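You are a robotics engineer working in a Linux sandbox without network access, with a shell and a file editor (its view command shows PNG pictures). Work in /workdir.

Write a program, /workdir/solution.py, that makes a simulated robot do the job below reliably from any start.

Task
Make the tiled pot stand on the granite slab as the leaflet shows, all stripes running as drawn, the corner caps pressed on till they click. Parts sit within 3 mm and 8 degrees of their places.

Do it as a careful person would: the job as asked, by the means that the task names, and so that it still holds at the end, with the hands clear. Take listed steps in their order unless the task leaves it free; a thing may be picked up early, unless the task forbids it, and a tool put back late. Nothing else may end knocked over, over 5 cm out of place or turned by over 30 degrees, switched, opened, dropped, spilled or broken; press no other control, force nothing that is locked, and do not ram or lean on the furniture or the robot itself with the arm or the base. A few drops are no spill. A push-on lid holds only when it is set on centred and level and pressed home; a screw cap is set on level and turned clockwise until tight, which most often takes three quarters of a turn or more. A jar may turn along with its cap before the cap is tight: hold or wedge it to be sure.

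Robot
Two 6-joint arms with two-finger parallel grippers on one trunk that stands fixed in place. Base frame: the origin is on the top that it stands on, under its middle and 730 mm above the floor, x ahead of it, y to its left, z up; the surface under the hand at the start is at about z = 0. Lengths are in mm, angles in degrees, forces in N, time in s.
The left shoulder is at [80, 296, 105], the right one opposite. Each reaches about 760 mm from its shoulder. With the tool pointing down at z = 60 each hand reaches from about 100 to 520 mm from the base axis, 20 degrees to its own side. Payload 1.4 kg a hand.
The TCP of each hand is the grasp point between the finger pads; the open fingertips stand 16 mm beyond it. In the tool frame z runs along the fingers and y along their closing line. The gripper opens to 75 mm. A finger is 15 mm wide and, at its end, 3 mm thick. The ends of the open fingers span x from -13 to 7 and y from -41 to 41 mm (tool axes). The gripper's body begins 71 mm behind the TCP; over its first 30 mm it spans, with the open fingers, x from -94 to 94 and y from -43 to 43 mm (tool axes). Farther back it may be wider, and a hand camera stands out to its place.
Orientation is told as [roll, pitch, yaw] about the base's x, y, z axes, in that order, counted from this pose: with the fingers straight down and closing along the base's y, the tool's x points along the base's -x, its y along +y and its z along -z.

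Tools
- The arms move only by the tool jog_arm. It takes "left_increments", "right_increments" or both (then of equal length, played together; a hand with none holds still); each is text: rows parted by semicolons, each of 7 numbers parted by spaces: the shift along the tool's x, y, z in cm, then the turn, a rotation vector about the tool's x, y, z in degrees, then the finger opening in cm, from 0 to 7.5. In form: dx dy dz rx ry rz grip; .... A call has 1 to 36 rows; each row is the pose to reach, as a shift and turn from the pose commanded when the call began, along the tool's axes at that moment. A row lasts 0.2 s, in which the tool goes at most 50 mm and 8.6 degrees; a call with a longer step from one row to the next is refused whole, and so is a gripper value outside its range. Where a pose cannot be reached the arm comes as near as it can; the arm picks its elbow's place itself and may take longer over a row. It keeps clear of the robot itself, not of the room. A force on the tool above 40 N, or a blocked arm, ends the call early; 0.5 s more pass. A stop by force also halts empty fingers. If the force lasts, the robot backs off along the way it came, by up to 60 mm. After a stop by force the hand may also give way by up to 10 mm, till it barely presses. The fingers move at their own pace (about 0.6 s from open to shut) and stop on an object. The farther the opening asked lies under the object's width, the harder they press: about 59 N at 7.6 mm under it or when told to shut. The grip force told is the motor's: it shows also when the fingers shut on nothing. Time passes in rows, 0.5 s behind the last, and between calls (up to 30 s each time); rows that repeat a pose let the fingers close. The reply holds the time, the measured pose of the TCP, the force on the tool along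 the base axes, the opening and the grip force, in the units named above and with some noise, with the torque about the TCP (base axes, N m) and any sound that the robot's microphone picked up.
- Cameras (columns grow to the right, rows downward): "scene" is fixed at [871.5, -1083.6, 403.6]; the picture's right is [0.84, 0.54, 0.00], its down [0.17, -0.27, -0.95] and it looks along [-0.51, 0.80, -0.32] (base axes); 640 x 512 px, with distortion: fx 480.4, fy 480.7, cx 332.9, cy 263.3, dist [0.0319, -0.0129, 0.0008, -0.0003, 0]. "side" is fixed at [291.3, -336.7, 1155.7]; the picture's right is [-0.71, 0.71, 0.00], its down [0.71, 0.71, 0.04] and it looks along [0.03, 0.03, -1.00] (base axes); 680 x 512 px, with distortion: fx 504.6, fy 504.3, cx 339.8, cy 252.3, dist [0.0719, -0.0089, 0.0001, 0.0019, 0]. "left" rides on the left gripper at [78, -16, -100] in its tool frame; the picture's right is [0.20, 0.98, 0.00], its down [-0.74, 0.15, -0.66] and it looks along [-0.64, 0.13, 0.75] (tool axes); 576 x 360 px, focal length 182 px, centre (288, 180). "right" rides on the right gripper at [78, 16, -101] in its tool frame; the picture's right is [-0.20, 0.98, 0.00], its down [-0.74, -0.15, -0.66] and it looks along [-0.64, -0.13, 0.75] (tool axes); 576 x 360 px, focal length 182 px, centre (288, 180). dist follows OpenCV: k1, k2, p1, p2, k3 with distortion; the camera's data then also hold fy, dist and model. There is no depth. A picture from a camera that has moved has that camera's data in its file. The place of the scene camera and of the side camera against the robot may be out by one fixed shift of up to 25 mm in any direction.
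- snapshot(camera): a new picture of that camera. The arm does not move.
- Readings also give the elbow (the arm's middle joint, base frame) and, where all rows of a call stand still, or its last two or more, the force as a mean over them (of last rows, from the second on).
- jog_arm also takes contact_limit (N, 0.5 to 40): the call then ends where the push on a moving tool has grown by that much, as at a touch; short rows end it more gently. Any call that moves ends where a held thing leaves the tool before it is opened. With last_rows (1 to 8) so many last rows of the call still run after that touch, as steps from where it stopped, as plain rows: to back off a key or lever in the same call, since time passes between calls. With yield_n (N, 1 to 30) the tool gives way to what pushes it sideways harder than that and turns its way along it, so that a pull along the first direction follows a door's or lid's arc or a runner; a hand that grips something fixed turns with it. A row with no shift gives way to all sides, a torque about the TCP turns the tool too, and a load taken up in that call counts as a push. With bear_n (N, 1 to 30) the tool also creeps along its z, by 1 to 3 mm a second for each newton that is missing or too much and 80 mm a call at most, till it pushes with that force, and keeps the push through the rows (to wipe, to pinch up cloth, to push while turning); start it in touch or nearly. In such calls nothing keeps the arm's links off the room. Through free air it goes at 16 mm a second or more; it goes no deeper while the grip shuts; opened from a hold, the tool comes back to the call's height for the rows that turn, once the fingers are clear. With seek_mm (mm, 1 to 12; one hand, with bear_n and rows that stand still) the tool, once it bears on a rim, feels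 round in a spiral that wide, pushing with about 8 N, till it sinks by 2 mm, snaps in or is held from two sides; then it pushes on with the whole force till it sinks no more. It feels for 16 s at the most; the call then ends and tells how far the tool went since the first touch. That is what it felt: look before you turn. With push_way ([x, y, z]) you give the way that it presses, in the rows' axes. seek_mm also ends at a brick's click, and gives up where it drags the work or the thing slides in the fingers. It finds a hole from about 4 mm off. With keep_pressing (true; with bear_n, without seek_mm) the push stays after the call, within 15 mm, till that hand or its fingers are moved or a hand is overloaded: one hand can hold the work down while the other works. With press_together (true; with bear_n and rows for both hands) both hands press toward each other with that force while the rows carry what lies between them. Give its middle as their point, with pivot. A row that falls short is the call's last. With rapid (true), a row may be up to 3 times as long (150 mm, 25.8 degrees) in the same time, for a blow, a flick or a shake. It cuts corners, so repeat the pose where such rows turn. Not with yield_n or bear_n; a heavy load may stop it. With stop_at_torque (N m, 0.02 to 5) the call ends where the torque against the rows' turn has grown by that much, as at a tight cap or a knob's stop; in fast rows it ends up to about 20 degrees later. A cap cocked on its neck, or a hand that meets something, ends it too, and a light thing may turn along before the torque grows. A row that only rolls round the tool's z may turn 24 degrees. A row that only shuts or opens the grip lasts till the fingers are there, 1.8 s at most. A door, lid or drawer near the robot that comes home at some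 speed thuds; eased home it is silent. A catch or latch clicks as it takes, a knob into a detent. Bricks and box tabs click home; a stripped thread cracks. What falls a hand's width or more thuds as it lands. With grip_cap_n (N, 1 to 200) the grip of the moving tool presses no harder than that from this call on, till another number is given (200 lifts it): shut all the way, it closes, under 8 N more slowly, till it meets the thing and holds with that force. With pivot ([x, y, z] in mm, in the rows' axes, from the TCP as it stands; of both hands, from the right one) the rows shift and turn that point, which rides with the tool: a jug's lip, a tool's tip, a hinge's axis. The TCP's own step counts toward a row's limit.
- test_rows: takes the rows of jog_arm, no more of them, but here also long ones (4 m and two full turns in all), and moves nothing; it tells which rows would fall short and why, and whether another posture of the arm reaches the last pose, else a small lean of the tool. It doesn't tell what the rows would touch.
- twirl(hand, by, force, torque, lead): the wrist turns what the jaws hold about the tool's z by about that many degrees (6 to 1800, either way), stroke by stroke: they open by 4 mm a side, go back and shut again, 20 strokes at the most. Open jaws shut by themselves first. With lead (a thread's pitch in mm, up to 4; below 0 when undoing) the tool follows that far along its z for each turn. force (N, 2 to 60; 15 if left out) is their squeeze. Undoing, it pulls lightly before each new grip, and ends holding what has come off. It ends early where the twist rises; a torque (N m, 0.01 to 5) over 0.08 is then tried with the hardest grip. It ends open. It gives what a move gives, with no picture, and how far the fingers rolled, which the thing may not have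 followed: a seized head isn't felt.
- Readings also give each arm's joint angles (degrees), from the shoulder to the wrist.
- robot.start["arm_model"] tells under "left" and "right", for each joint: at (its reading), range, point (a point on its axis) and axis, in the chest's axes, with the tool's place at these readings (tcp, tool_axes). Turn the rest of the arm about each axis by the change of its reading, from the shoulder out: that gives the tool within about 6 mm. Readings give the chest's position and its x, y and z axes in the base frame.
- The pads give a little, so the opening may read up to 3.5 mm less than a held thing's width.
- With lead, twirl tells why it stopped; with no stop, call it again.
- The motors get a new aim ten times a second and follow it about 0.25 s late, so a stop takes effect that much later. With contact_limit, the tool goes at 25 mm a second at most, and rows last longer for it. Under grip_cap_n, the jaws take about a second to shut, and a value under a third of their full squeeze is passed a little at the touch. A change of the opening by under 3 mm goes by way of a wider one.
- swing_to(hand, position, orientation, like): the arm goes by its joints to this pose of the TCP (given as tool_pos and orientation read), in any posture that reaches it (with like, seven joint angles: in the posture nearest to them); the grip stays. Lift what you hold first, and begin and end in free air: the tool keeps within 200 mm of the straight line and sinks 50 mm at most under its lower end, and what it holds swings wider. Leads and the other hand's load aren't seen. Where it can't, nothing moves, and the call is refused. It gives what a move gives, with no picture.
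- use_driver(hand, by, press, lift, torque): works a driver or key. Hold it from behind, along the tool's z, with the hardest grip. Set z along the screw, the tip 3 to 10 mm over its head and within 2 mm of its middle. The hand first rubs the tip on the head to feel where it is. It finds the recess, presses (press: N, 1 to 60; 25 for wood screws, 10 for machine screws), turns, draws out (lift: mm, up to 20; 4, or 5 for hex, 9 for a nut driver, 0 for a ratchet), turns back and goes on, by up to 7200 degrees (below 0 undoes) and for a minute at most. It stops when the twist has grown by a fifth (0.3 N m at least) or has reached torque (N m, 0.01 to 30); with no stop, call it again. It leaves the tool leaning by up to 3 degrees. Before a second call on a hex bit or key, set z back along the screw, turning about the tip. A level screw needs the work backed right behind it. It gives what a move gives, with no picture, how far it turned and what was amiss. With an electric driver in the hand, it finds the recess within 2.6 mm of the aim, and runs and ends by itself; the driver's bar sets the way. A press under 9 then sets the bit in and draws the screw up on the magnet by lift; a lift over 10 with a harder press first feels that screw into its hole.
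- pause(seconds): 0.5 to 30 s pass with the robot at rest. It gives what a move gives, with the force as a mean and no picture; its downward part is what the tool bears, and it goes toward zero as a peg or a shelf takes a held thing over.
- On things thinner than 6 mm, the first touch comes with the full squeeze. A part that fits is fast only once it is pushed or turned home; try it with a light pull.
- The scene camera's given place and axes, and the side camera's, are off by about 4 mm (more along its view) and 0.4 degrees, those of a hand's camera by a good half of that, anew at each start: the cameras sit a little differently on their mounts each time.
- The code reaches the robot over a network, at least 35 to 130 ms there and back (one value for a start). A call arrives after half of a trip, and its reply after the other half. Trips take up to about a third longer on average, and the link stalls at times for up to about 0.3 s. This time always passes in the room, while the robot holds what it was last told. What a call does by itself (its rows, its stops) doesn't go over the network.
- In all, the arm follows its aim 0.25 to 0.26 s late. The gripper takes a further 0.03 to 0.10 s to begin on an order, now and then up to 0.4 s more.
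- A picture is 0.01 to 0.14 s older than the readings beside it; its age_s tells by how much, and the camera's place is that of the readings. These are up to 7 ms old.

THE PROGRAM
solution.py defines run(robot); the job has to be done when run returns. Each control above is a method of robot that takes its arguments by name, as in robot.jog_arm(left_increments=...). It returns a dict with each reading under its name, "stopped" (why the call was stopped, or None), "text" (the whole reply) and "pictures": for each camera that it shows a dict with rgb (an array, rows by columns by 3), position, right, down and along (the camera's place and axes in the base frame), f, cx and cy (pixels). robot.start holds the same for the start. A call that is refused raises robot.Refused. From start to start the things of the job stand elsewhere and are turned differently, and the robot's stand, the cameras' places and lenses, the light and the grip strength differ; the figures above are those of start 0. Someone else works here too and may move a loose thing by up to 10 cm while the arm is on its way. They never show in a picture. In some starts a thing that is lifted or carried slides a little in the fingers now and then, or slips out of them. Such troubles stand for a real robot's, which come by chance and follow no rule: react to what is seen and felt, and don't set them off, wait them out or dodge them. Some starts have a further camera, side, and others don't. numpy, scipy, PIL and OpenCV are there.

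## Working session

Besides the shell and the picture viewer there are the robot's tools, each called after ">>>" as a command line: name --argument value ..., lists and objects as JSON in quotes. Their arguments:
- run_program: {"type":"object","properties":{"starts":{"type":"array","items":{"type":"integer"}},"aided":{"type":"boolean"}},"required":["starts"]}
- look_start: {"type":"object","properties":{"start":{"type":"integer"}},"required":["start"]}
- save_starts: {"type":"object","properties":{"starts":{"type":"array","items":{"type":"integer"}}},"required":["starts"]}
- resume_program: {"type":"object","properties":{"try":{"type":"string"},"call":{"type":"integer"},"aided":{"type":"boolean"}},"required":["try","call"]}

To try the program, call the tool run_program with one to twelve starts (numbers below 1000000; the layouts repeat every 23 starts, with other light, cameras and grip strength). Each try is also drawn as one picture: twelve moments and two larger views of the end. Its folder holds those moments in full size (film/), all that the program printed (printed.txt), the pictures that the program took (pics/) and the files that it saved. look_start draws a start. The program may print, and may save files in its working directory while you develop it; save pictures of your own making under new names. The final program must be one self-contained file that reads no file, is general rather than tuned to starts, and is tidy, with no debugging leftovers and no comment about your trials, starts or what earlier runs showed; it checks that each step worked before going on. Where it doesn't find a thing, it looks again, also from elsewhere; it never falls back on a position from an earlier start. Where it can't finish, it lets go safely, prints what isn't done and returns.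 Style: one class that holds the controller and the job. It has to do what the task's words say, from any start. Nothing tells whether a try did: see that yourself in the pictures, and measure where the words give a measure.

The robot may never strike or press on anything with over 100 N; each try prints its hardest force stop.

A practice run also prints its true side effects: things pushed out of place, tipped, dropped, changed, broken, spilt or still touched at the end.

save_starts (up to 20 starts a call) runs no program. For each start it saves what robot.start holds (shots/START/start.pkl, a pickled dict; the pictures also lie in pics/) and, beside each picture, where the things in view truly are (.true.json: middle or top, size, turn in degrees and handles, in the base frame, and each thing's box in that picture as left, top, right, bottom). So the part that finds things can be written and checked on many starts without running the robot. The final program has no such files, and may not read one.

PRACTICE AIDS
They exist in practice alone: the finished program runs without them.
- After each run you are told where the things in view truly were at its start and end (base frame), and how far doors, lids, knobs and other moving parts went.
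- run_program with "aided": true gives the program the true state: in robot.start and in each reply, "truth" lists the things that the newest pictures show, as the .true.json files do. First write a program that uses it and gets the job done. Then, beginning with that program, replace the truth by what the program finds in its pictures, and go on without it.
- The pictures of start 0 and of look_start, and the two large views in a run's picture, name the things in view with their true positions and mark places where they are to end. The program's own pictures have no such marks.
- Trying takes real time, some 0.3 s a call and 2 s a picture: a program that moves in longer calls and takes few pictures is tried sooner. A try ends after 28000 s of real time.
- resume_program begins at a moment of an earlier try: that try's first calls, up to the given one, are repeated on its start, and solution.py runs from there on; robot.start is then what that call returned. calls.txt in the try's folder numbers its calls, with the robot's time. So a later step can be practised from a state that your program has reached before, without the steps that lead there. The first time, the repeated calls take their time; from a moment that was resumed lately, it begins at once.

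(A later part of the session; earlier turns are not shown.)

```bash
cd /workdir/dev; ls; wc -l src/*.py; cat src/a_head.py
```

```text
__pycache__
a.png
b.png
ba.pkl
build.sh
c.png
cal.pkl
close.pkl
det.pkl
f1.py
fits0.pkl
fits1.pkl
guard.pkl
h.py
harness.py
insp.pkl
kin.py
lagdata.pkl
leaf.pkl
mont.py
off.py
pres.pkl
rep
rp.py
shw.py
slabv.pkl
src
sub.py
t1.py
t10.py
t11.py
t12.py
t13.py
t14.py
t15.py
t16.py
t17.py
t18.py
t19.py
t2.py
t20.py
t21.py
t22.py
t23.py
t24.py
t25.py
t26.py
t27.py
t28.py
t29.py
t3.py
t30.py
t31.py
t32.py
t33.py
t34.py
t35.py
t36.py
t37.py
t38.py
t39.py
t4.py
t40.py
t41.py
t42.py
t43.py
t44.py
t45.py
t46.py
t47.py
t48.py
t49.py
t5.py
t50.py
t51.py
t52.py
t53.py
t54.py
t55.py
t56.py
t57.py
t58.py
t59.py
t6.py
t60.py
t61.py
t62.py
t63.py
t64.py
t65.py
t66.py
t67.py
t68.py
t69.py
t7.py
t70.py
t71.py
t72.py
t73.py
t8.py
t9.py
tm.py
v.sh
v0.py
x_blind.py
x_guard.py
x_open.py
x_rel.py
x_survey.py
x_swing.py
zerr.pkl
   509 src/a_head.py
   391 src/b_vision.py
   218 src/d_motion.py
   298 src/e_look.py
   172 src/f_plan.py
   441 src/g_work.py
     4 src/h_run.py
  2033 total
"""Assembles the tiled pot stand: corner caps, edge strips, centre tile, grey tiles, cream tiles.

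Lengths are in mm, angles in degrees.  Poses are 4 x 4 matrices; a part's frame lies in the
middle of its underside, with x along its stripes or its length.
"""
import itertools
from contextlib import suppress
from functools import lru_cache
from types import SimpleNamespace as Record

import cv2
import numpy as np
from scipy.spatial.transform import Rotation

cv2.setNumThreads(1)

# ---------------------------------------------------------------------------- the kit
SLAB_HALF, SLAB_BOTTOM, SLAB_TOP, PIN_TOP = 102.0, 3.0, 16.0, 24.0
PITCH, RIDGE, BEVEL = 52.0, 5.6, 0.6
RIB = ((1.4, 0), (1.4, 2.9), (0, RIDGE))        # half of a rib's section, as (side, height)
BORDER, DOWEL, HOLE_RADIUS = 89.5, 50.0, 3.4
THICKNESS = 11.0
STEPS = ("cap", "strip", "centre", "grey", "cream")
NAMES = {"cap": "corner cap", "strip": "edge strip", "centre": "centre tile",
         "grey": "grey tile", "cream": "cream tile"}
TILES = ("centre", "grey", "cream")
HALF = {"cap": (9.0, 9.0), "strip": (78.0, 9.0), "centre": (24.0, 24.0),
        "grey": (24.0, 24.0), "cream": (24.0, 24.0)}
# One quarter of the pattern as (x, y, direction); the rest follows by quarter turns.
QUARTER = {"cap": (BORDER, BORDER, 0), "strip": (0, BORDER, 0), "centre": (0, 0, 0),
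           "grey": (0, PITCH, 0), "cream": (PITCH, PITCH, 0)}
# The tiles' bands from the middle outward, as (outer limit, brightness).
BANDS = {"centre": ((6.6, .45), (9.8, 1), (15.15, .45), (19.45, 1), (24, .45)),
         "grey": ((2.7, .35), (7.65, .5), (14.6, 1), (18.65, .5), (21.1, .8), (24, .5)),
         "cream": ((3.85, .55), (8.9, 1), (11, .8), (14.55, 1), (20.15, .65), (24, 1))}
TABLE_SHADE = 0.3
# Each kind's range of warmth and of brightness against the table.
COLOURS = {"cap": (0.15, 1, 0.6, 9), "strip": (0.05, 0.5, 0.5, 1.6), "centre": (0, 0.5, 1.2, 9),
           "grey": (-0.12, 0.12, 1.2, 9), "cream": (-0.05, 0.25, 1.4, 9)}
LEAFLET_HALF, LEAFLET_LENGTH, LEAFLET_LEAN, WALL_GAP = 210.0, 297.0, 60.0, 145.0

# ---------------------------------------------------------------------------- the robot
SIDES = {"left": 1, "right": -1}
JOINT_MIN = np.array([-148, -88, 16, -88, 2, -118.0])
JOINT_MAX = np.array([173, 118, 175, 88, 178, 118.0])
FRICTION = np.array([0.25, 0.65, 0.6, 0.55, 0.55, 0.38])     # lag of a sliding joint
# An arm's model: joint offsets, sag, shift and turn of its foot, shift and turn of its camera.
MODEL = np.array([0.0] * 6 + [0, 0.3, 0.6, 0.45, -0.43, 0] + [0, 0, 0, 0, -0.6, 0] + [0] * 6)
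MODEL_SPREAD = np.array([1.5, 1.5, 2, 3, 3, 2, 0.01, 0.15, 0.6, 0.3, 0.2, 0.01,
                         12, 8, 5, 0.5, 0.6, 0.3, 0.7, 0.7, 0.7, 0.3, 0.3, 0.3])
FOLDED = np.array([35, -10, 105, 84, 90, 0.0])
PARKED = np.array([12, -16, 62, 80, 90, 0.0])     # with the hand high above the other's way
STRETCHED = 70.0                                # elbow angle under which the hand settles late
OPEN = 75.0
CARRY_HEIGHT = 48.0
EASY_REACH, FULL_REACH = 490.0, 830.0           # from a shoulder to a part
RUN_UP = 11.0                                   # from the fingertips to a part that they shove
PATIENCE = 40                                   # steps without a part put in its place
TILTS = (0, 12, -12, 22, -24, 31, -33, 39)      # of the fingers about their closing line
DEPTH = {"cap": 7.0, "strip": 6.5, "centre": 5.8, "grey": 5.8, "cream": 5.3}     # of the grip
TIP, TIP_BACK, TIP_FRONT = 16.0, -6.0, 4.5     # the corners with which a finger first touches
FOCUS, MIDDLE, PICTURE = 181.8, np.array([287.5, 179.5]), (360, 576)
# A finger's sections from tip to root as (z, x of its back, x of its front, thickness).
FINGER = ((14, -6.5, 5.7, 2.8), (-13, -27.3, 5.7, 7.7), (-47, -49, 5.7, 22), (-66, -63, 10, 24))
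# Balls (x, y, z, radius) that cover upper arm, forearm, wrist and gripper in their frames.
BALLS = tuple(np.array(balls, float) for balls in (
    [(0, 0, z, 48) for z in (0, 66, 132, 198, 264)],
    [(-30, 0, 25, 45)] + [(-60, 0, z, 40) for z in (65, 110, 155, 200)],
    [(0, 0, 0, 44), (0, 0, 74, 42)],
    [(-44, 0, -125, 38), (35, 0, -118, 22), (80, 0, -106, 24)]
    + [(x, y, -84, 26) for x in (-12, -70) for y in (-24, 24)]))
# The left gripper and an arm's foot with the room that the robot keeps round them.
GUARDED = np.array([(-44, 0, -125, 38), (35, -8, -118, 22), (76, -16, -128, 24)]
                   + [(x, y, -77, 26) for x in (-12, -68) for y in (-43, 0, 43)], float)
FOOT = np.array([41, 112, 35.0])
FEET = ((0, 0), (60, 300), (60, -300))
# Balls that cover the mast and the arms' feet.
TRUNK = np.array([(0, 0, 25, 52), (0, 0, 70, 46)] + [(-z / 4, 0, 110 + z, 42) for z in range(0, 500, 40)]
                 + [(60, y, z, 44) for y in (300, -300) for z in (10, 55)], float)

# Colour channels in which an edge is brighter on a known side.
LIGHT, BRASS, ANY = np.full(3, 1 / 3), np.array([0.55, 0, -0.85]), np.zeros(3)


# ---------------------------------------------------------------------------- geometry
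def shift(x=0.0, y=0.0, z=0.0):
    pose = np.eye(4)
    pose[:3, 3] = x, y, z
    return pose


def spin(axis, angle):
    """Turn (or array of turns) about coordinate axis 0, 1 or 2."""
    angle = np.radians(angle)
    pose = np.zeros(np.shape(angle) + (4, 4))
    i, j = (axis + 1) % 3, (axis + 2) % 3
    pose[..., axis, axis] = pose[..., 3, 3] = 1
    pose[..., i, i] = pose[..., j, j] = np.cos(angle)
    pose[..., j, i] = np.sin(angle)
    pose[..., i, j] = -pose[..., j, i]
    return pose


def flat(x, y, yaw, z=0.0):
    return shift(x, y, z) @ spin(2, yaw)


def heading(pose):
    return np.degrees(np.arctan2(pose[..., 1, 0], pose[..., 0, 0]))


def lean(pose):
    return np.degrees(np.arccos(np.clip(pose[2, 2], -1, 1)))


def levelled(pose, z):
    return flat(pose[0, 3], pose[1, 3], heading(pose), z)


def from_vector(vector):
    """Pose from a shift and a rotation vector."""
    pose = shift(*vector[:3])
    pose[:3, :3] = cv2.Rodrigues(np.radians(np.array(vector[3:6], float)))[0]
    return pose


def to_vector(pose):
    turn = Rotation.from_matrix(pose[..., :3, :3]).as_rotvec(degrees=True)
    return np.concatenate([pose[..., :3, 3], turn], axis=-1)


def inverse(pose):
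    return np.linalg.inv(pose)


def carry(pose, points):
    """Points of a frame (or of an array of frames) in its parent's coordinates."""
    return points @ np.swapaxes(pose[..., :3, :3], -1, -2) + pose[..., None, :3, 3]


def length(vectors):
    return np.sqrt(np.sum(np.square(vectors), axis=-1))


def wrap(angle, period=360.0):
    return (angle + period / 2) % period - period / 2


def box_distance(points, pose, half):
    """Signed distance of points from a box that stands on the xy plane of its frame."""
    out = np.abs(carry(inverse(pose), points) - (0, 0, half[2])) - half
    return length(np.maximum(out, 0)) + np.minimum(out.max(axis=-1), 0)


def segment_distance(points, start, end):
    along = end - start
    part = np.clip(np.sum((points - start) * along, -1) / np.sum(along * along, -1), 0, 1)
    return length(points - start - part[..., None] * along)


def leaflet_distance(points, leaflet):
    """Signed distance from the leaning leaflet and the wall behind it.

    The leaflet's frame lies in the middle of its foot, with x toward the wall.
    """
    x, y, z = np.moveaxis(carry(inverse(leaflet), points), -1, 0)
    slope = np.radians(LEAFLET_LEAN)
    front = z * np.cos(slope) - x * np.sin(slope)
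    beside = np.maximum(np.abs(y) - LEAFLET_HALF - 12, z - LEAFLET_LENGTH * np.sin(slope))
    return np.minimum(np.maximum(front, beside), WALL_GAP - x)


def depth_in_hull(points, corners):
    """How far points lie inside the convex hull of the corners, as seen from above."""
    ways = spin(2, np.arange(0, 360, 5.0))[:, :2, 0].T
    return ((np.array(corners) @ ways).max(axis=0) - points[..., :2] @ ways).min(axis=-1)


def half_size(kind):
    return np.array([*HALF[kind], THICKNESS / 2])


def outline(kind):
    """Points round the underside of a part."""
    x, y = HALF[kind]
    return np.array([(a, b, 0) for a in np.linspace(-x, x, 2 + int(x // 16)) for b in (-y, 0, y)])


def overlap(first, second):
    """Whether two parts claim the same piece of table."""
    return any(box_distance(carry(a.pose, 0.8 * outline(a.kind) + (0, 0, THICKNESS / 2)), b.pose,
                            half_size(b.kind)).min() < 0
               for a, b in ((first, second), (second, first)))


def loose_part(kind, pose, sharpness=0.6, inserted=False, upright=False):
    """A part that is not yet known to be in its place, and how sharply it has been seen.

    An upright strip stands on its narrow side.
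    """
    return Record(kind=kind, pose=pose, sharpness=sharpness, inserted=inserted, upright=upright,
                  nudges=0)


def width(kind):
    return 2 * HALF[kind][1]


# ---------------------------------------------------------------------------- kinematics
def links(side, q):
    """Frames of upper arm, forearm, wrist and tool for joint angles q, from the shoulder."""
    q = np.moveaxis(np.asarray(q, float), -1, 0)
    upper = spin(2, -side * q[0]) @ shift(x=20) @ spin(1, q[1])
    fore = upper @ shift(z=264) @ spin(1, q[2])
    wrist = fore @ shift(x=-60, z=245) @ spin(1, q[3])
    tool = (wrist @ shift(z=74) @ spin(0, side * (90 - q[4])) @ spin(2, -side * q[5])
            @ shift(x=44, z=166.3))
    return upper, fore, wrist, tool


def to_polar(q):
    """Joint angles with the three pitch joints told as wrist radius, height and pitch."""
    upper, fore = np.radians(q[..., 1]), np.radians(q[..., 1] + q[..., 2])
    polar = np.array(q, float)
    polar[..., 1] = 264 * np.sin(upper) + 245 * np.sin(fore) - 60 * np.cos(fore)
    polar[..., 2] = 264 * np.cos(upper) + 245 * np.cos(fore) + 60 * np.sin(fore)
    polar[..., 3] = q[..., 1:4].sum(axis=-1)
    return polar


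def from_polar(polar):
    """The inverse of to_polar; not a number where the wrist is out of reach."""
    radius, height, fore = polar[..., 1], polar[..., 2], np.hypot(60, 245)
    cosine = (radius ** 2 + height ** 2 - 264 ** 2 - fore ** 2) / (2 * 264 * fore)
    bend = np.arccos(np.where(np.abs(cosine) < 1.01, np.clip(cosine, -1, 1), np.nan))
    q = np.array(polar, float)
    q[..., 1] = np.degrees(np.arctan2(radius, height)
                           - np.arctan2(fore * np.sin(bend), 264 + fore * np.cos(bend)))
    q[..., 2] = np.degrees(bend + np.arctan2(60, 245))
    q[..., 3] = polar[..., 3] - q[..., 1] - q[..., 2]
    return q


def solve_joints(side, tool):
    """Joint angles for a tool pose that is told from the shoulder."""
    hub = (tool @ shift(x=-44, z=-166.3))[..., :3, 3]
    azimuth = np.degrees(np.arctan2(hub[..., 1], hub[..., 0]))
    axes = spin(2, -azimuth) @ tool
    pitch = np.arctan2(axes[..., 0, 2], axes[..., 2, 2]) % (2 * np.pi)
    return from_polar(np.stack([
        -side * azimuth, length(hub[..., :2]) - 20 - 74 * np.sin(pitch),
        hub[..., 2] - 74 * np.cos(pitch), np.degrees(pitch),
        90 + side * np.degrees(np.arcsin(np.clip(axes[..., 1, 2], -1, 1))),
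        -side * np.degrees(np.arctan2(axes[..., 1, 0], axes[..., 1, 1]))], axis=-1))


def joint_room(q):
    """Degrees to the nearest joint limit; negative where out of range or reach."""
    return np.nan_to_num(np.minimum(q - JOINT_MIN, JOINT_MAX - q).min(axis=-1), nan=-99)


def joint_errors(q, model):
    """What the joints truly stand beyond their readings: offsets and sag under weight."""
    pitch = np.radians(np.cumsum(q[..., 1:4], axis=-1))
    wrist = np.sin(pitch[..., 2])
    fore = np.sin(pitch[..., 1] - 0.24) + 0.3 * wrist
    sag = np.stack([0 * wrist, 1.3 * np.sin(pitch[..., 0]) + fore, fore, wrist,
                    np.cos(np.radians(q[..., 4])) * np.cos(pitch[..., 2]), 0 * wrist], axis=-1)
    return model[:6] + model[6:12] * sag


def camera_mount(side):
    axes = np.array([[0.2029 * side, -0.7385, -0.6429], [0.9792, 0.1531 * side, 0.1332 * side],
                     [0.0, -0.6566, 0.7543]])
    mount = shift(78.14, -16.25 * side, -100.66)
    mount[:3, :3] = Rotation.from_matrix(axes).as_matrix()
    return mount


def shoulder(side):
    return shift(60, 300 * side, 105)


def reached(arm, q):
    """Where the links of an arm truly are when its joints read q."""
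    return [arm.base @ frame for frame in links(arm.side, q + joint_errors(q, arm.model))]


def tool_pose(arm, q):
    return reached(arm, q)[3]


def joints_for(arm, pose):
    """The readings at which the tool truly has this pose."""
    true = solve_joints(arm.side, inverse(arm.base) @ pose)
    return true - joint_errors(true - joint_errors(true, arm.model), arm.model)


def set_model(arm, model):
    arm.model = model
    arm.base = shoulder(arm.side) @ from_vector(model[12:18])
    arm.mount = shift(z=TIP) @ from_vector(model[18:24]) @ shift(z=-TIP) @ arm.finger_mount


def lookout_postures():
    """An even spread of postures from which a hand camera overlooks the table."""
    low, high = (-125, 190, 170, 130, 65, -112), (100, 480, 330, 190, 115, 112)
    postures = from_polar(np.random.default_rng(0).uniform(low, high, (5500, 6)))
    tips = shoulder(1) @ links(1, postures)[3] @ shift(z=TIP)
    return postures[(joint_room(postures) > 3) & (tips[:, 2, 3] > 85)]


def finger_corners(opening):
    """Corners in the tool frame, by finger, section and corner."""
    return np.array([[[(x, sign * (opening / 2 + y), z) for x in (back, front) for y in (0, thick)]
                      for z, back, front, thick in FINGER] for sign in (1, -1)])


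def arm_balls(arm, q):
    """Centres and radii of the balls that cover an arm but for its fingers."""
    balls = [part.copy() for part in BALLS]
    balls[3][1:3, 1] = -arm.side * np.array([8, 16])
    centres = [carry(frame, part[:, :3]) for frame, part in zip(reached(arm, q), balls)]
    return np.concatenate(centres, axis=-2), np.concatenate(balls)[:, 3]


def guard_room(side, q, opening):
    """How far a hand stays from its own upper arm and from the arms' feet."""
    upper, _, _, tool = links(side, q)
    tips = finger_corners(opening).reshape(-1, 3)
    centres = carry(tool, np.vstack([GUARDED[:, :3] * (1, side, 1), tips]))
    gaps = [segment_distance(centres, *np.moveaxis(carry(upper, BALLS[0][[0, -1], :3]), -2, 0)[..., None, :]) - 42]
    gaps += [box_distance(centres, shift(0, y, -105), FOOT) for y in (0, -600 * side)]
    return (np.min(gaps, axis=0) - np.r_[GUARDED[:, 3], np.zeros(len(tips))]).min(axis=-1)


def resampled(path, progress, marks):
    return np.stack([np.interp(marks, progress, joint) for joint in path.T], axis=1)


def paced(side, path, step, turn):
    """Picks rows from a dense joint path so that the tool starts and stops softly."""
    tools = links(side, path)[3]
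    moves = to_vector(inverse(tools[:-1]) @ tools[1:])
    effort = np.maximum(length(moves[:, :3]) / step, length(moves[:, 3:]) / turn) + 1e-9
    effort = np.r_[0, np.cumsum(effort)]
    speed = np.ones(int(effort[-1] + 3))
    speed[[1, -2]], speed[[0, -1]] = 0.7, 0.3
    return resampled(path, effort, np.cumsum(speed) / speed.sum() * effort[-1])


def between(corners, count=16):
    """A dense path of straight legs through the given corners."""
    legs = [np.linspace(a, b, count, endpoint=False) for a, b in zip(corners, corners[1:])]
    return np.concatenate(legs + [[corners[-1]]])


def finger_skin(opening):
    """Points that lie densely on the fingers' long edges, in the tool frame."""
    corners = finger_corners(opening)
    edges = [np.linspace(corners[:, k], corners[:, k + 1], 5) for k in range(len(FINGER) - 1)]
    return np.reshape(edges, (-1, 3))


def symmetries(kind):
    """The turns that leave a part looking the same."""
    return spin(2, np.arange(0.0, 360, {"cap": 20, "centre": 90}.get(kind, 180)))


@lru_cache(None)
def grasps(kind):
    """The ways to hold a part: the tool's poses in its frame, and what each one costs."""
    poses, costs = [], []
    yaws = range(0, 360, {"cap": 20, "strip": 180}.get(kind, 90))
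    for yaw, tilt, along in itertools.product(yaws, TILTS, (0, 28, -28, 62, -62)):
        if along and kind != "strip":
            continue
        tool = spin(2, yaw) @ spin(1, 180 - tilt)
        anchor = np.clip((TIP_BACK + TIP_FRONT) / 2 + tilt / 7.5, TIP_BACK, TIP_FRONT)
        tips = carry(tool, np.array([(x, 0, TIP) for x in (anchor, TIP_BACK, TIP_FRONT)]))
        height = THICKNESS - DEPTH[kind] - 0.045 * abs(tilt) - tips[:, 2].min()
        poses.append(shift(along - tips[0, 0], -tips[0, 1], height) @ tool)
        costs.append((tilt / 22) ** 2 + (along / 30) ** 2)
    return np.array(poses), np.array(costs)


@lru_cache(None)
def pokes():
    """The ways to set the shut fingertips on the middle of a part, and what each one costs."""
    tilts = np.outer((20, 35, 46, 53, 58, 62), (1, -1)).ravel()
    ways = list(itertools.product(range(0, 360, 15), (0, *tilts)))
    poses = [shift(z=THICKNESS + FINGER[0][3] * abs(np.sin(np.radians(tilt))))
             @ spin(2, yaw) @ spin(0, tilt) @ spin(1, 180) @ shift(z=-TIP) for yaw, tilt in ways]
    return np.array(poses), np.array([(tilt / 15) ** 2 for _, tilt in ways])


# ---------------------------------------------------------------------------- pictures
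def project(points):
    """Pixels of points in camera coordinates; points behind it land far outside."""
    depth = points[..., 2:]
    return np.where(depth > 5, points[..., :2] / np.maximum(depth, 5) * FOCUS + MIDDLE, -1e3)


def sample(image, pixels):
    pixels = np.clip(pixels, -1e3, 2e3).astype(np.float32)
    grid = pixels.reshape(len(pixels), -1, 2)
    values = cv2.remap(np.asarray(image, np.float32), grid, None, cv2.INTER_LINEAR)
    return values.reshape(pixels.shape[:-1] + image.shape[2:])


def fill_hull(mask, pixels, value):
    hull = cv2.convexHull(np.clip(pixels, -3e3, 3e3).astype(np.float32))
    cv2.fillConvexPoly(mask, np.round(hull).astype(np.int32), value)


def straight_edge(start, end, dark_side, channel=LIGHT, spacing=3.0):
    """Samples of an edge, one per row: point, tangent, way to its dark side, channel."""
    start, end = np.array(start, float), np.array(end, float)
    count = max(2, int(length(end - start) / spacing) + 1)
    rest = np.r_[(end - start) / length(end - start), dark_side, channel]
    return np.c_[np.linspace(start, end, count), np.tile(rest, (count, 1))]


def round_edge(centre, radius, angles, outward, channel):
    way = np.c_[np.cos(angles), np.sin(angles), 0 * angles]
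    return np.c_[centre + radius * way, np.cross((0, 0, 1), way), outward * way,
                 np.tile(channel, (len(angles), 1))]


def moved_edges(pose, edges):
    turn = pose[:3, :3].T
    return np.c_[carry(pose, edges[:, :3]), edges[:, 3:6] @ turn, edges[:, 6:9] @ turn,
                 edges[:, 9:]]


def hidden(eye, points, pose, half):
    """Which points a box hides from the eye."""
    local = inverse(pose @ shift(z=THICKNESS / 2))
    start = carry(local, eye[None])
    ray = carry(local, points) - start
    ray[np.abs(ray) < 1e-9] = 1e-9
    near, far = (-half - start) / ray, (half - start) / ray
    enter, leave = np.minimum(near, far).max(axis=1), np.maximum(near, far).min(axis=1)
    return (enter < leave) & (enter < 1) & (leave > 0)


def find_edges(view, pose, edges, reach):
    """Looks across each edge sample for the true edge, up to reach pixels away.

    Returns the samples that can be seen, the pixels found, their normals and whether found.
    """
    points = carry(pose, edges[:, :3])
    pixels = project(points)
    seen = sample(view.clear, pixels) > 0.99
    if not seen.any():
        return edges[seen], pixels[seen], pixels[seen], seen[seen]
    edges, points, pixels = edges[seen], points[seen], pixels[seen]
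    tangent = project(points + 0.1 * edges[:, 3:6] @ pose[:3, :3].T) - pixels
    tangent /= length(tangent)[:, None] + 1e-12
    normal = tangent[:, ::-1] * (-1, 1)
    dark = project(points + 0.1 * edges[:, 6:9] @ pose[:3, :3].T) - pixels
    normal *= np.where(np.sum(dark * normal, 1) < 0, -1, 1)[:, None]
    offsets = np.arange(-reach - 1, reach + 1.01, 0.5)
    track = pixels[:, None] + normal[:, None] * offsets[:, None]
    tracks = track[:, None] + np.array([-0.8, 0, 0.8])[:, None, None] * tangent[:, None, None]
    profile = sample(view.image, tracks).mean(axis=1)
    step = profile[:, :-3] - profile[:, 3:]
    offsets = offsets[:-3] + 0.75
    grey = step.mean(axis=2)
    unsigned = np.sqrt(grey ** 2 + 2 * np.sum((step - grey[..., None]) ** 2, axis=2))
    strength = np.where(edges[:, 9:12].any(axis=1)[:, None],
                        np.einsum("nkc,nc->nk", step, edges[:, 9:12]), unsigned)
    peak = (strength[:, 1:-1] >= strength[:, :-2]) & (strength[:, 1:-1] > strength[:, 2:])
    rating = peak * strength[:, 1:-1] / (1 + (offsets[1:-1] / reach) ** 2)
    best, rows = rating.argmax(axis=1) + 1, np.arange(len(edges))
    before, top, after = (strength[rows, best + k] for k in (-1, 0, 1))
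    fine = np.clip(0.5 * (after - before) / np.maximum(2 * top - before - after, 1e-6), -1, 1)
    found = (rating.max(axis=1) > 0) & (top > 4)
    return edges, pixels + normal * (offsets[best] + 0.5 * fine)[:, None], normal, found


def fit_pose(view, prior, samples, spread, reaches=(5, 3, 2, 1.5), start=None):
    """Refines a thing's pose in the camera's frame so that its edges meet the picture's.

    spread is how far the pose may change, along and about the thing's own axes.  Blur moves
    all edges alike toward their dark side; that swell is found along with the pose.
    """
    stiffness = np.diag(1 / np.square(np.r_[spread, 0.1]))
    pose, swell = prior if start is None else start, 0.0
    for reach in reaches:
        edges, pixels, normal, found = find_edges(view, pose, samples, reach)
        if found.sum() < 6:
            return Record(pose=prior, count=0, share=0.0)
        points, pixels, normal = edges[found, :3], pixels[found], normal[found]
        for scale in (reach / 2, reach / 3, reach / 4):
            seen = carry(pose, points)
            miss = np.sum((project(seen) - pixels) * normal, axis=1) + swell
            slope = np.c_[normal, -np.sum(normal * seen[:, :2], 1) / seen[:, 2]]
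            slope = slope * FOCUS / seen[:, 2:] @ pose[:3, :3]
            jacobian = np.c_[slope, np.radians(np.cross(points, slope)), np.ones(len(miss))]
            weighted = jacobian.T / (1 + (miss / scale) ** 2) / 0.5 ** 2
            information = weighted @ jacobian + stiffness
            pull = weighted @ miss + stiffness @ np.r_[to_vector(inverse(prior) @ pose), swell]
            change = -np.linalg.solve(information, pull)
            pose, swell = pose @ from_vector(change), swell + change[6]
    found[found] = np.abs(miss) < 0.8
    view.swell = swell  #dbg
    return Record(pose=pose, count=found.sum(), share=found.mean(), edges=edges, met=found,
                  information=information[:6, :6])
```

```bash
cd /workdir/dev; cat src/b_vision.py
```

```text
def hand_mask(mount, opening):
    """1 where the camera sees past its own gripper."""
    mask = np.zeros(PICTURE, np.uint8)
    mask[3:-3, 3:-3] = 1
    fingers = project(carry(inverse(mount), finger_corners(opening)))
    for finger in fingers:
        for section in range(len(FINGER) - 1):
            fill_hull(mask, finger[section:section + 2].reshape(-1, 2), 0)
    body = [(x, y, z) for x in (-92, 12) for y in (-45, 45) for z in (-62, -100)]
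    fill_hull(mask, project(carry(inverse(mount), np.array(body, float))), 0)
    return cv2.erode(mask, np.ones((5, 5), np.uint8))


def finger_edges(opening):
    """The fingers' outline as their own camera sees it, in the tool frame."""
    edges = []
    for sign, finger in zip((1, -1), finger_corners(opening)):
        for start, end, dark in ((finger[0, 3], finger[1, 3], (0, -sign, 0)),
                                 (finger[1, 3], finger[2, 3], (0, -sign, 0)),
                                 (finger[0, 2], finger[0, 3], (0, 0, -1)),
                                 (finger[0, 2], finger[0, 0], (0, sign, 0)),
                                 (finger[0, 0], finger[1, 0], (0, sign, 0))):
            trim = 0.2 * (end - start)
            edges.append(straight_edge(start + trim, end - trim, dark, spacing=2))
    return np.vstack(edges)


def quarters(eye):
    """The four quarter turns, each with the eye as it is seen from the turned frame."""
    return [(turn, turn[:3, :3].T @ eye) for turn in spin(2, np.arange(4) * 90.0)]


def slab_edges(eye, ribs=True):
    """The slab's rim and the sides of its ribs as they show to an eye in its frame."""
    edges = []
    for turn, (_, ahead, above) in quarters(eye):
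        y, z = ((SLAB_HALF, SLAB_BOTTOM + BEVEL / 2) if ahead > SLAB_HALF
                else (SLAB_HALF - BEVEL, SLAB_TOP))
        lines = [straight_edge((-94, y, z), (94, y, z), (0, 1, 0), LIGHT, 5)]
        for rib, cell in itertools.product((-1.5, -0.5, 0.5, 1.5), (-1, 0, 1)) if ribs else ():
            slant = (rib * PITCH - ahead) / (above - SLAB_TOP)
            y, z = np.add((rib * PITCH, SLAB_TOP), max(RIB, key=lambda at: at[0] + slant * at[1]))
            lines.append(straight_edge((cell * PITCH - 18, y, z), (cell * PITCH + 18, y, z),
                                       (0, -1, 0), LIGHT, 6))
        edges.append(moved_edges(turn, np.vstack(lines)))
    return np.vstack(edges)


def part_edges(kind, eye, foot=False, inlaid=False):
    """A part's outline and stripes as they show to an eye in its frame.

    On the table its foot shows too; inlaid, a tile is brighter than the joints round it.
    """
    if kind == "cap":
        radius, toward = HALF[kind][0], np.arctan2(eye[1], eye[0])
        half = np.linspace(-1.35, 1.35, 14)
        sides = [straight_edge(radius * way + (0, 0, 2), radius * way + (0, 0, THICKNESS - 2),
                               way, BRASS, 2)
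                 for way in np.outer((1, -1), (-np.sin(toward), np.cos(toward), 0))]
        return np.vstack([round_edge((0, 0, THICKNESS), radius, toward + np.pi + half, 1, BRASS),
                          round_edge((0, 0, THICKNESS), radius + BEVEL, toward + half, 1, ANY),
                          round_edge((0, 0, 0), radius, toward + half, 1, BRASS), *sides])
    edges, bands, top = [], BANDS.get(kind, ()), THICKNESS - BEVEL / 2
    for index, (turn, (_, ahead, _)) in enumerate(quarters(eye)):
        along, out = HALF[kind][::-1] if index % 2 else HALF[kind]
        side = (ahead - out) * THICKNESS * FOCUS / length(eye) ** 2       # its breadth in pixels
        lines = [straight_edge((2 - along, out, z), (along - 2, out, z), (0, 1, 0),
                               LIGHT if inlaid and bands else ANY, 1.5 if along < 10 else 4)
                 for z, shows in ((top, not 0 < side < 2.5), (0, foot and side > 0)) if shows]
        for (limit, inner), (_, outer) in zip(bands, bands[1:]):
            if abs(inner - outer) > 0.25 and (kind == "centre" or index % 2 == 0):
                half = (limit if kind == "centre" else along) - 2
                lines.append(straight_edge((-half, limit, THICKNESS), (half, limit, THICKNESS),
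                                           (0, np.sign(inner - outer), 0), LIGHT, 4))
        if kind == "strip" and index % 2 == 0:
            lines.append(round_edge((DOWEL, 0, top), HOLE_RADIUS, np.arange(18) * np.pi / 9, -1, ANY))
        edges += [moved_edges(turn, line) for line in lines]
    return np.vstack(edges)


def unhidden(eye, edges, parts):
    """Which edge samples none of these parts hides or crowds."""
    seen = np.ones(len(edges), bool)
    for part in parts:
        seen &= ~hidden(eye, edges[:, :3], part.pose, half_size(part.kind) + 1)
    return seen


def below(view, height):
    """The frame of a level plane, with its origin under the camera."""
    return shift(*view.camera[:2, 3], height)


def top_view(view, plane, scale, span):
    """The picture laid out on a frame's xy plane, span round its origin, and where it is valid."""
    steps = np.arange(-span, span, scale)
    x, y = np.meshgrid(steps, steps)
    pixels = project(carry(inverse(view.camera) @ plane, np.stack([x, y, 0 * x], axis=-1)))
    return sample(view.image, pixels), sample(view.clear, pixels) > 0.99


def best_matches(image, patterns, floor, spacing, most):
    """Peaks of the correlation with any (pattern, mask), as (score, column, row, index)."""
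    size = len(patterns[0][0])
    scores = np.nan_to_num([cv2.matchTemplate(image, pattern, cv2.TM_CCOEFF_NORMED, mask=mask)
                            for pattern, mask in patterns], posinf=0, neginf=0)
    score = scores.max(axis=0)
    peaks = (score >= cv2.dilate(score, np.ones((spacing, spacing), np.uint8))) & (score > floor)
    found = [(score[row, column], column + size / 2 - 0.5, row + size / 2 - 0.5,
              scores[:, row, column].argmax()) for row, column in zip(*np.nonzero(peaks))]
    return sorted(found, reverse=True)[:most]


def turned_grid(half, scale, yaw):
    """x and y, in a turned frame, of the pixels of a square pattern."""
    steps = np.arange(-half, half + 0.01, scale, dtype=np.float32)
    x, y = np.meshgrid(steps, steps)
    cosine, sine = np.float32(np.cos(np.radians(yaw))), np.float32(np.sin(np.radians(yaw)))
    return x * cosine + y * sine, y * cosine - x * sine


def fit_slab(view, guess, placed, spread, reaches=(5, 3, 2, 1.5)):
    """Refines the slab's pose by its own edges and those of the parts placed on it.

    The fit is sound if the edges meet the picture's in both directions, at the rim and inside.
    """
    eye = (inverse(guess) @ view.camera)[:3, 3]
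    groups = [(None, slab_edges(eye))] + [
        (part, moved_edges(part.pose, part_edges(part.kind, carry(inverse(part.pose), eye[None])[0], inlaid=True)))
        for part in placed if part.kind != "cap"]
    blockers = list(placed)
    if view.held is not None:
        blockers.append(Record(kind=view.held.kind, pose=inverse(guess) @ view.tool @ view.held.pose))
    edges = np.vstack([edges[unhidden(eye, edges, [part for part in blockers if part is not owner])]
                       for owner, edges in groups])
    fit = fit_pose(view, inverse(view.camera) @ guess, edges, spread, reaches)
    fit.sound = fit.count > 50
    if fit.sound:
        group = 2 * (np.abs(fit.edges[:, :2]).max(axis=1) > SLAB_HALF - 1) + (
            np.abs(fit.edges[:, 3]) > 0.7)
        fit.groups = [(int(np.sum(group == k)), round(float(fit.met[group == k].mean()), 2)) for k in range(4) if np.any(group == k)]  #dbg
        fit.sound = all(fit.met[group == k].mean() > 0.5 for k in range(4) if np.sum(group == k) > 9)
    return fit


def find_slab(view, placed=(), yaws=np.arange(0, 90, 7.5), least=120):
    """Finds the slab anywhere in a picture, from a rough place of the camera."""
    scale, span = 5.0, 620
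    top, valid = top_view(view, below(view, SLAB_TOP), scale, span)
    grey = top.mean(axis=2)
    grey[~valid] = np.median(grey[valid])
    patterns = []
    for yaw in yaws:
        x, y = turned_grid(150, scale, yaw)
        points = np.stack([x, y, 0 * x + SLAB_TOP + 1], axis=-1)
        bright = np.maximum(np.abs(x), np.abs(y)) < SLAB_HALF
        for part in placed:
            if part.kind == "strip":
                bright &= box_distance(points, part.pose, half_size("strip")) > 0
        patterns.append((np.float32(bright), None))
    fits, spread = [], (30, 30, 25, 4, 4, 10)
    for _, column, row, index in best_matches(grey, patterns, 0.4, 15, 3):
        guess = below(view, 0) @ flat(scale * column - span, scale * row - span, yaws[index])
        pose = inverse(view.camera) @ guess
        rim = fit_pose(view, pose, slab_edges(inverse(pose)[:3, 3], ribs=False), spread,
                       (14, 10, 6, 4))
        fits += [fit_slab(view, start, placed, spread, (8, 6, 4, 3, 2, 1.5))
                 for start in (guess, view.camera @ rim.pose)]
    fits = [fit for fit in fits if fit.count > least and fit.share > (0.65 if placed else 0.8)
            and lean(view.camera @ fit.pose) < 10]
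    return max(fits, key=lambda fit: fit.count, default=None)


def find_leaflet(views, slab):
    """The leaflet's frame, from its bright foot of known width on the dark table."""
    scale, yaws = 5.0, np.arange(-70, 70.1, 2.0)
    x, y = np.meshgrid(np.arange(0, 1100, scale), np.arange(-850, 850, scale))
    ground = np.stack([x, y, 0 * x], axis=-1)
    weight = np.full(x.shape, 1e-3)
    total = 0.5 * weight
    for view in views:
        seen = carry(inverse(view.camera), ground)
        pixels = project(seen)
        near = (sample(view.clear, pixels) > 0.99) * (300 / length(seen)) ** 4
        shade = sample(view.image, pixels).mean(axis=2) / view.table
        total += near * np.clip(2 * (shade - 1.25), 0, 1)
        weight += near
    bright = np.float32(total / weight)
    bright[box_distance(ground, slab, np.full(3, SLAB_HALF + 10)) <= 0] = 0
    scores = []
    for yaw in yaws:
        depth, side = turned_grid(340, scale, yaw)
        side = np.abs(side) - LEAFLET_HALF
        areas = ((1, (side < 0) & (depth > 0) & (depth < 35)),
                 (-1, (side < 60) & (depth < 0) & (depth > -35)),
                 (-0.4, (side > 0) & (side < 40) & (depth > 0) & (depth < 25)),
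                 (-0.6, (side > 20) & (side < 100) & (depth > 0) & (depth < 120)))
        kernel = sum(sign * area / area.sum() for sign, area in areas)
        scores.append(cv2.filter2D(bright, -1, np.float32(kernel)))
    far = np.maximum(length(ground - slab[:3, 3]) - 350, 0)
    scores = (np.array(scores) - far / 1500) * (x > 250)
    index, row, column = np.unravel_index(scores.argmax(), scores.shape)
    debug("leaflet", x[row, column], y[row, column], yaws[index], float(scores.max()), float((scores * (np.hypot(x - x[row, column], y - y[row, column]) > 150)).max()))  #dbg
    return flat(x[row, column], y[row, column], yaws[index]) if scores.max() > 0.3 else None


@lru_cache(None)
def appearance(kind, yaw, scale, blur):
    """A part on the table as seen from above, with each pixel's distance outside it."""
    half = np.ceil((1.2 * max(HALF[kind]) + 7) / scale) * scale
    x, y = np.abs(turned_grid(half, scale / 2, yaw))
    out = (np.hypot(x, y) - HALF[kind][0] if kind == "cap"
           else np.maximum(x - HALF[kind][0], y - HALF[kind][1]))
    image = np.float32(out < 0)
    if kind in BANDS:
        limits, shades = np.transpose(BANDS[kind] + ((np.inf, TABLE_SHADE),))
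        across = np.where((out > 0) | (kind == "centre"), np.maximum(x, y), y)
        image = np.float32(shades[np.searchsorted(limits, across)])
    return cv2.GaussianBlur(image, (0, 0), 2 * blur / scale)[::2, ::2].copy(), out[::2, ::2]


def stand_out(view, kind, colours):
    """The colour feature in which a kind of part differs most from the table."""
    red, green, blue = np.moveaxis(colours / view.tint / view.table, -1, 0)
    if kind == "cap":
        return np.float32(np.clip((red + green) / 2 - 1.4 * blue, 0, 0.6))
    if kind == "strip":
        return np.float32(np.clip((red - green) / (red + green + 0.3) - 0.01, 0, 0.11))
    return np.float32(np.minimum((red + green + blue) / 3, 5))


def resemblance(view, kind, pose, strict=False):
    """How well the picture shows a part of this kind at a pose in the camera's frame, 0 to 1.

    A strict judgement wants nearly all of the part in view, and in its usual colour.
    """
    whole = 0.85 if strict else 0.2
    blur = round(max(1, 1.1 * length(pose[:3, 3]) / FOCUS))
    pattern, out = appearance(kind, 0, 1.5, blur)
    steps = 1.5 * (np.arange(len(out)) - len(out) // 2)
    x, y = np.meshgrid(steps, steps)
    upper, lower = (project(carry(pose, np.stack([x, y, 0 * x + z], axis=-1)))
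                    for z in (THICKNESS, 0))
    colours, clear = sample(view.image, upper), sample(view.clear, upper) > 0.99
    inside, ring = clear & (out < -2), clear & (out > 3) & (out < 9)
    if inside.sum() < whole * np.sum(out < -2) or not ring.any():
        return 0.0
    value = stand_out(view, kind, colours)
    red, green, blue = colours[inside].mean(axis=0) / view.tint / view.table
    view.colour = (float((red - blue) / (red + blue)), float(green))  #dbg
    low, high, dark, bright = COLOURS[kind]
    if strict and not (low < (red - blue) / (red + blue + 1e-6) < high and dark < green < bright):
        return 0.0
    if kind in BANDS:
        shading = np.linalg.qr(np.c_[x[inside], y[inside], np.ones(inside.sum())])[0]
        seen, drawn = (one[inside] - shading @ (one[inside] @ shading) for one in (value, pattern))
        return seen @ drawn / (length(seen) * length(drawn) + 1e-9)
    limit = max(np.median(value[inside]) / 2, 0.2 if kind == "cap" else 0.015)
    beside = np.minimum(value, stand_out(view, kind, sample(view.image, lower))) < limit
    ends = [beside[ring & (sign * x > HALF[kind][0])] for sign in (1, -1)]
    free = min(np.mean(zone) if len(zone) else 0.6 if strict else 0.8 for zone in [beside[ring]] + ends)
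    return np.mean(value[inside] > limit) * min(1, 0.3 + free)


def match_holes(view, pose, slack):
    """A strip's pose in the camera's frame, moved so that its holes meet the picture's; or None."""
    along = np.arange(-86.0, 87)
    lines = np.stack(np.broadcast_arrays(along[:, None], (0, 6, -6), THICKNESS), axis=-1)
    pixels = project(carry(pose, lines))
    middle, *sides = np.moveaxis(sample(view.image, pixels), 1, 0)
    contrast = np.min([length(middle - side) / (length(side) + 5) for side in sides], axis=0)
    contrast *= (sample(view.clear, pixels) > 0.99).all(axis=1)
    contrast = np.minimum(contrast, 0.4)
    plain, holes = np.convolve(contrast, np.ones(7) / 7, "same"), {}
    for place in (DOWEL, -DOWEL):
        peak = np.argmax(plain * (np.abs(along - place) < slack))
        if plain[peak] > 0.14:
            holes[place] = np.average(along, weights=contrast ** 2 * (np.abs(along - along[peak]) < 7))
    if not holes:
        return None
    top = pose @ shift(x=np.mean([seen - place for place, seen in holes.items()]), z=THICKNESS)
    if len(holes) == 2:
        top[:3, 3] *= 2 * DOWEL / (holes[DOWEL] - holes[-DOWEL])
    return top @ shift(z=-THICKNESS)


def fit_part(view, kind, guess, spread, reaches=(5, 3, 2, 1.5), others=(), strict=False,
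             pivot=np.eye(4)):
    """Refines a part's world pose; the result tells how well the picture bears it out.

    spread counts along and about the axes of the pivot, a pose in the part's frame.
    """
    edges = part_edges(kind, (inverse(guess) @ view.camera)[:3, 3], guess[2, 3] < 8, bool(others))
    edges = edges[unhidden(view.camera[:3, 3], moved_edges(guess, edges), others)]
    edges, prior = moved_edges(inverse(pivot), edges), inverse(view.camera) @ guess @ pivot
    start, holed = prior, True
    if kind == "strip":
        start = fit_pose(view, prior, edges, np.multiply(spread, (0.01, 1, 0.01, 0.01, 0.01, 1)),
                         reaches).pose
        matched = match_holes(view, start @ inverse(pivot), 5 * spread[0])
        holed = matched is not None
        start, reaches = matched @ pivot if holed else start, (4, 3, 2, 1.5)
    fit = fit_pose(view, prior, edges, spread, reaches, start)
    pose = fit.pose @ inverse(pivot)
    part = loose_part(kind, view.camera @ pose, FOCUS / length(pose[:3, 3]))
    part.share, part.holed = fit.share, holed
    part.likeness = holed * resemblance(view, kind, pose, strict)
    return part


def find_parts(view, plane, span, only=None, slant=False):
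    """The parts that lie on a frame's xy plane, or at some slant to it, within span of its origin.

    A kind that is sought alone may be partly hidden.
    """
    found = []
    spread = (6, 6, 8, 6, 6, 6) if slant else (6, 6, 1.5, 0.3, 0.3, 6)
    for kinds, scale, step in ((TILES, 2.5, 10), (("cap",), 2.5, 180), (("strip",), 3.5, 4)):
        if only and only not in kinds:
            continue
        top, valid = top_view(view, plane @ shift(z=THICKNESS), scale, span)
        image = stand_out(view, kinds[0], top)
        if only == "strip":                        # its flanks would make it look broader
            foot, shown = top_view(view, plane, scale, span)
            image[shown] = np.minimum(image, stand_out(view, only, foot))[shown]
        image[~valid] = kinds is TILES
        image += 0.01 * np.random.default_rng(0).standard_normal(image.shape, np.float32)
        choices = [(kind, yaw) for kind in ([only] if only else kinds)
                   for yaw in range(0, 90 if kind == "centre" else 180, step)]
        border = 12 if "strip" in kinds else 0 if only in TILES else None
        patterns = [(pattern, None if border is None else np.float32(out < border))
                    for kind, yaw in choices for pattern, out in [appearance(kind, yaw, scale, 2)]]
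        for score, column, row, index in best_matches(image, patterns, 0.5, int(25 / scale), span // 12):
            kind, yaw = choices[index]
            guess = plane @ flat(scale * column - span, scale * row - span, yaw)
            if kind in ("grey", "cream") and not slant:
                trials = [(kind, guess @ spin(2, turn)) for kind in TILES[1:] for turn in (0, 90)]
                kind, guess = max(trials, key=lambda trial: resemblance(
                    view, trial[0], inverse(view.camera) @ trial[1], strict=not only))
            part = fit_part(view, kind, guess, spread, (6, 4, 2.5, 1.5)[not only:], strict=not only)
            part.colour = getattr(view, "colour", None)  #dbg
            if part.likeness > 0.72 and part.share > 0.45 and only in (None, kind):
                found.append(part)
            elif only == "strip" and not (slant or part.holed) and score > 0.7:
                found.append(loose_part(kind, guess, upright=True))
                found[-1].share, found[-1].likeness = score, 0  #dbg
    return found


def find_strays(view, slab, kind):
    """The parts of a kind that lie on the slab or lean on its rim, the clearest last."""
    found = find_parts(view, slab @ shift(z=SLAB_TOP + RIDGE), 150 + int(1.2 * HALF[kind][0]), kind, True)
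    for side, along, turn, tilt in itertools.product(
            range(0, 360, 90), (-75, 0, 75), (-25, 0, 25), () if kind == "cap" else (10, 23, 36, 50)):
        plane = slab @ spin(2, side) @ flat(SLAB_HALF, along, turn, SLAB_TOP + RIDGE) @ spin(1, tilt)
        eye = (inverse(plane) @ view.camera)[:3, 3]
        if eye[2] > 0.45 * length(eye) and length(eye) < 330:
            found += find_parts(view, plane @ shift(x=10), 45 + int(1.6 * HALF[kind][0]), kind, True)
    return sorted(found, key=lambda part: part.share + part.likeness)


def redness(view, pose):
    """How much the picture shows of a strip's colour where the top of one at this pose would be."""
    _, beside, above = (inverse(pose) @ view.camera)[:3, 3]
    if abs(beside) > 1.2 * (above - THICKNESS):      # one on the table beyond would look the same
        return 0.0
    points = np.array([(x, y, THICKNESS) for x in range(-70, 71, 10) for y in (-4, 4)])
    pixels = project(carry(inverse(view.camera) @ pose, points))
    colours = sample(view.image, pixels)[sample(view.clear, pixels) > 0.99]
    return np.median(stand_out(view, "strip", colours)) if len(colours) > 10 else 0.0


def along_ray(view, pose, height):
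    """The pose, moved to this height along the ray on which the view shows it."""
    ray = (pose @ shift(z=THICKNESS / 2) - view.camera)[:3, 3]
    return shift(*ray * (height - pose[2, 3]) / ray[2]) @ pose


def sharpness(arm, postures, points):
    """Pixels to the mm with which each posture's camera would show each point."""
    mask, sharp = hand_mask(arm.mount, arm.opening), []
    for first in range(0, len(postures), 200):
        cameras = tool_pose(arm, postures[first:first + 200]) @ arm.mount
        seen = carry(inverse(cameras), points)
        distance = length(seen)
        rise = np.maximum(cameras[:, 2, 3:] - points[:, 2], 0) / distance
        clear = sample(mask, project(seen)) > 0.99
        sharp.append(np.float32(clear * FOCUS * np.sqrt(rise) / distance))
    return np.vstack(sharp)
```

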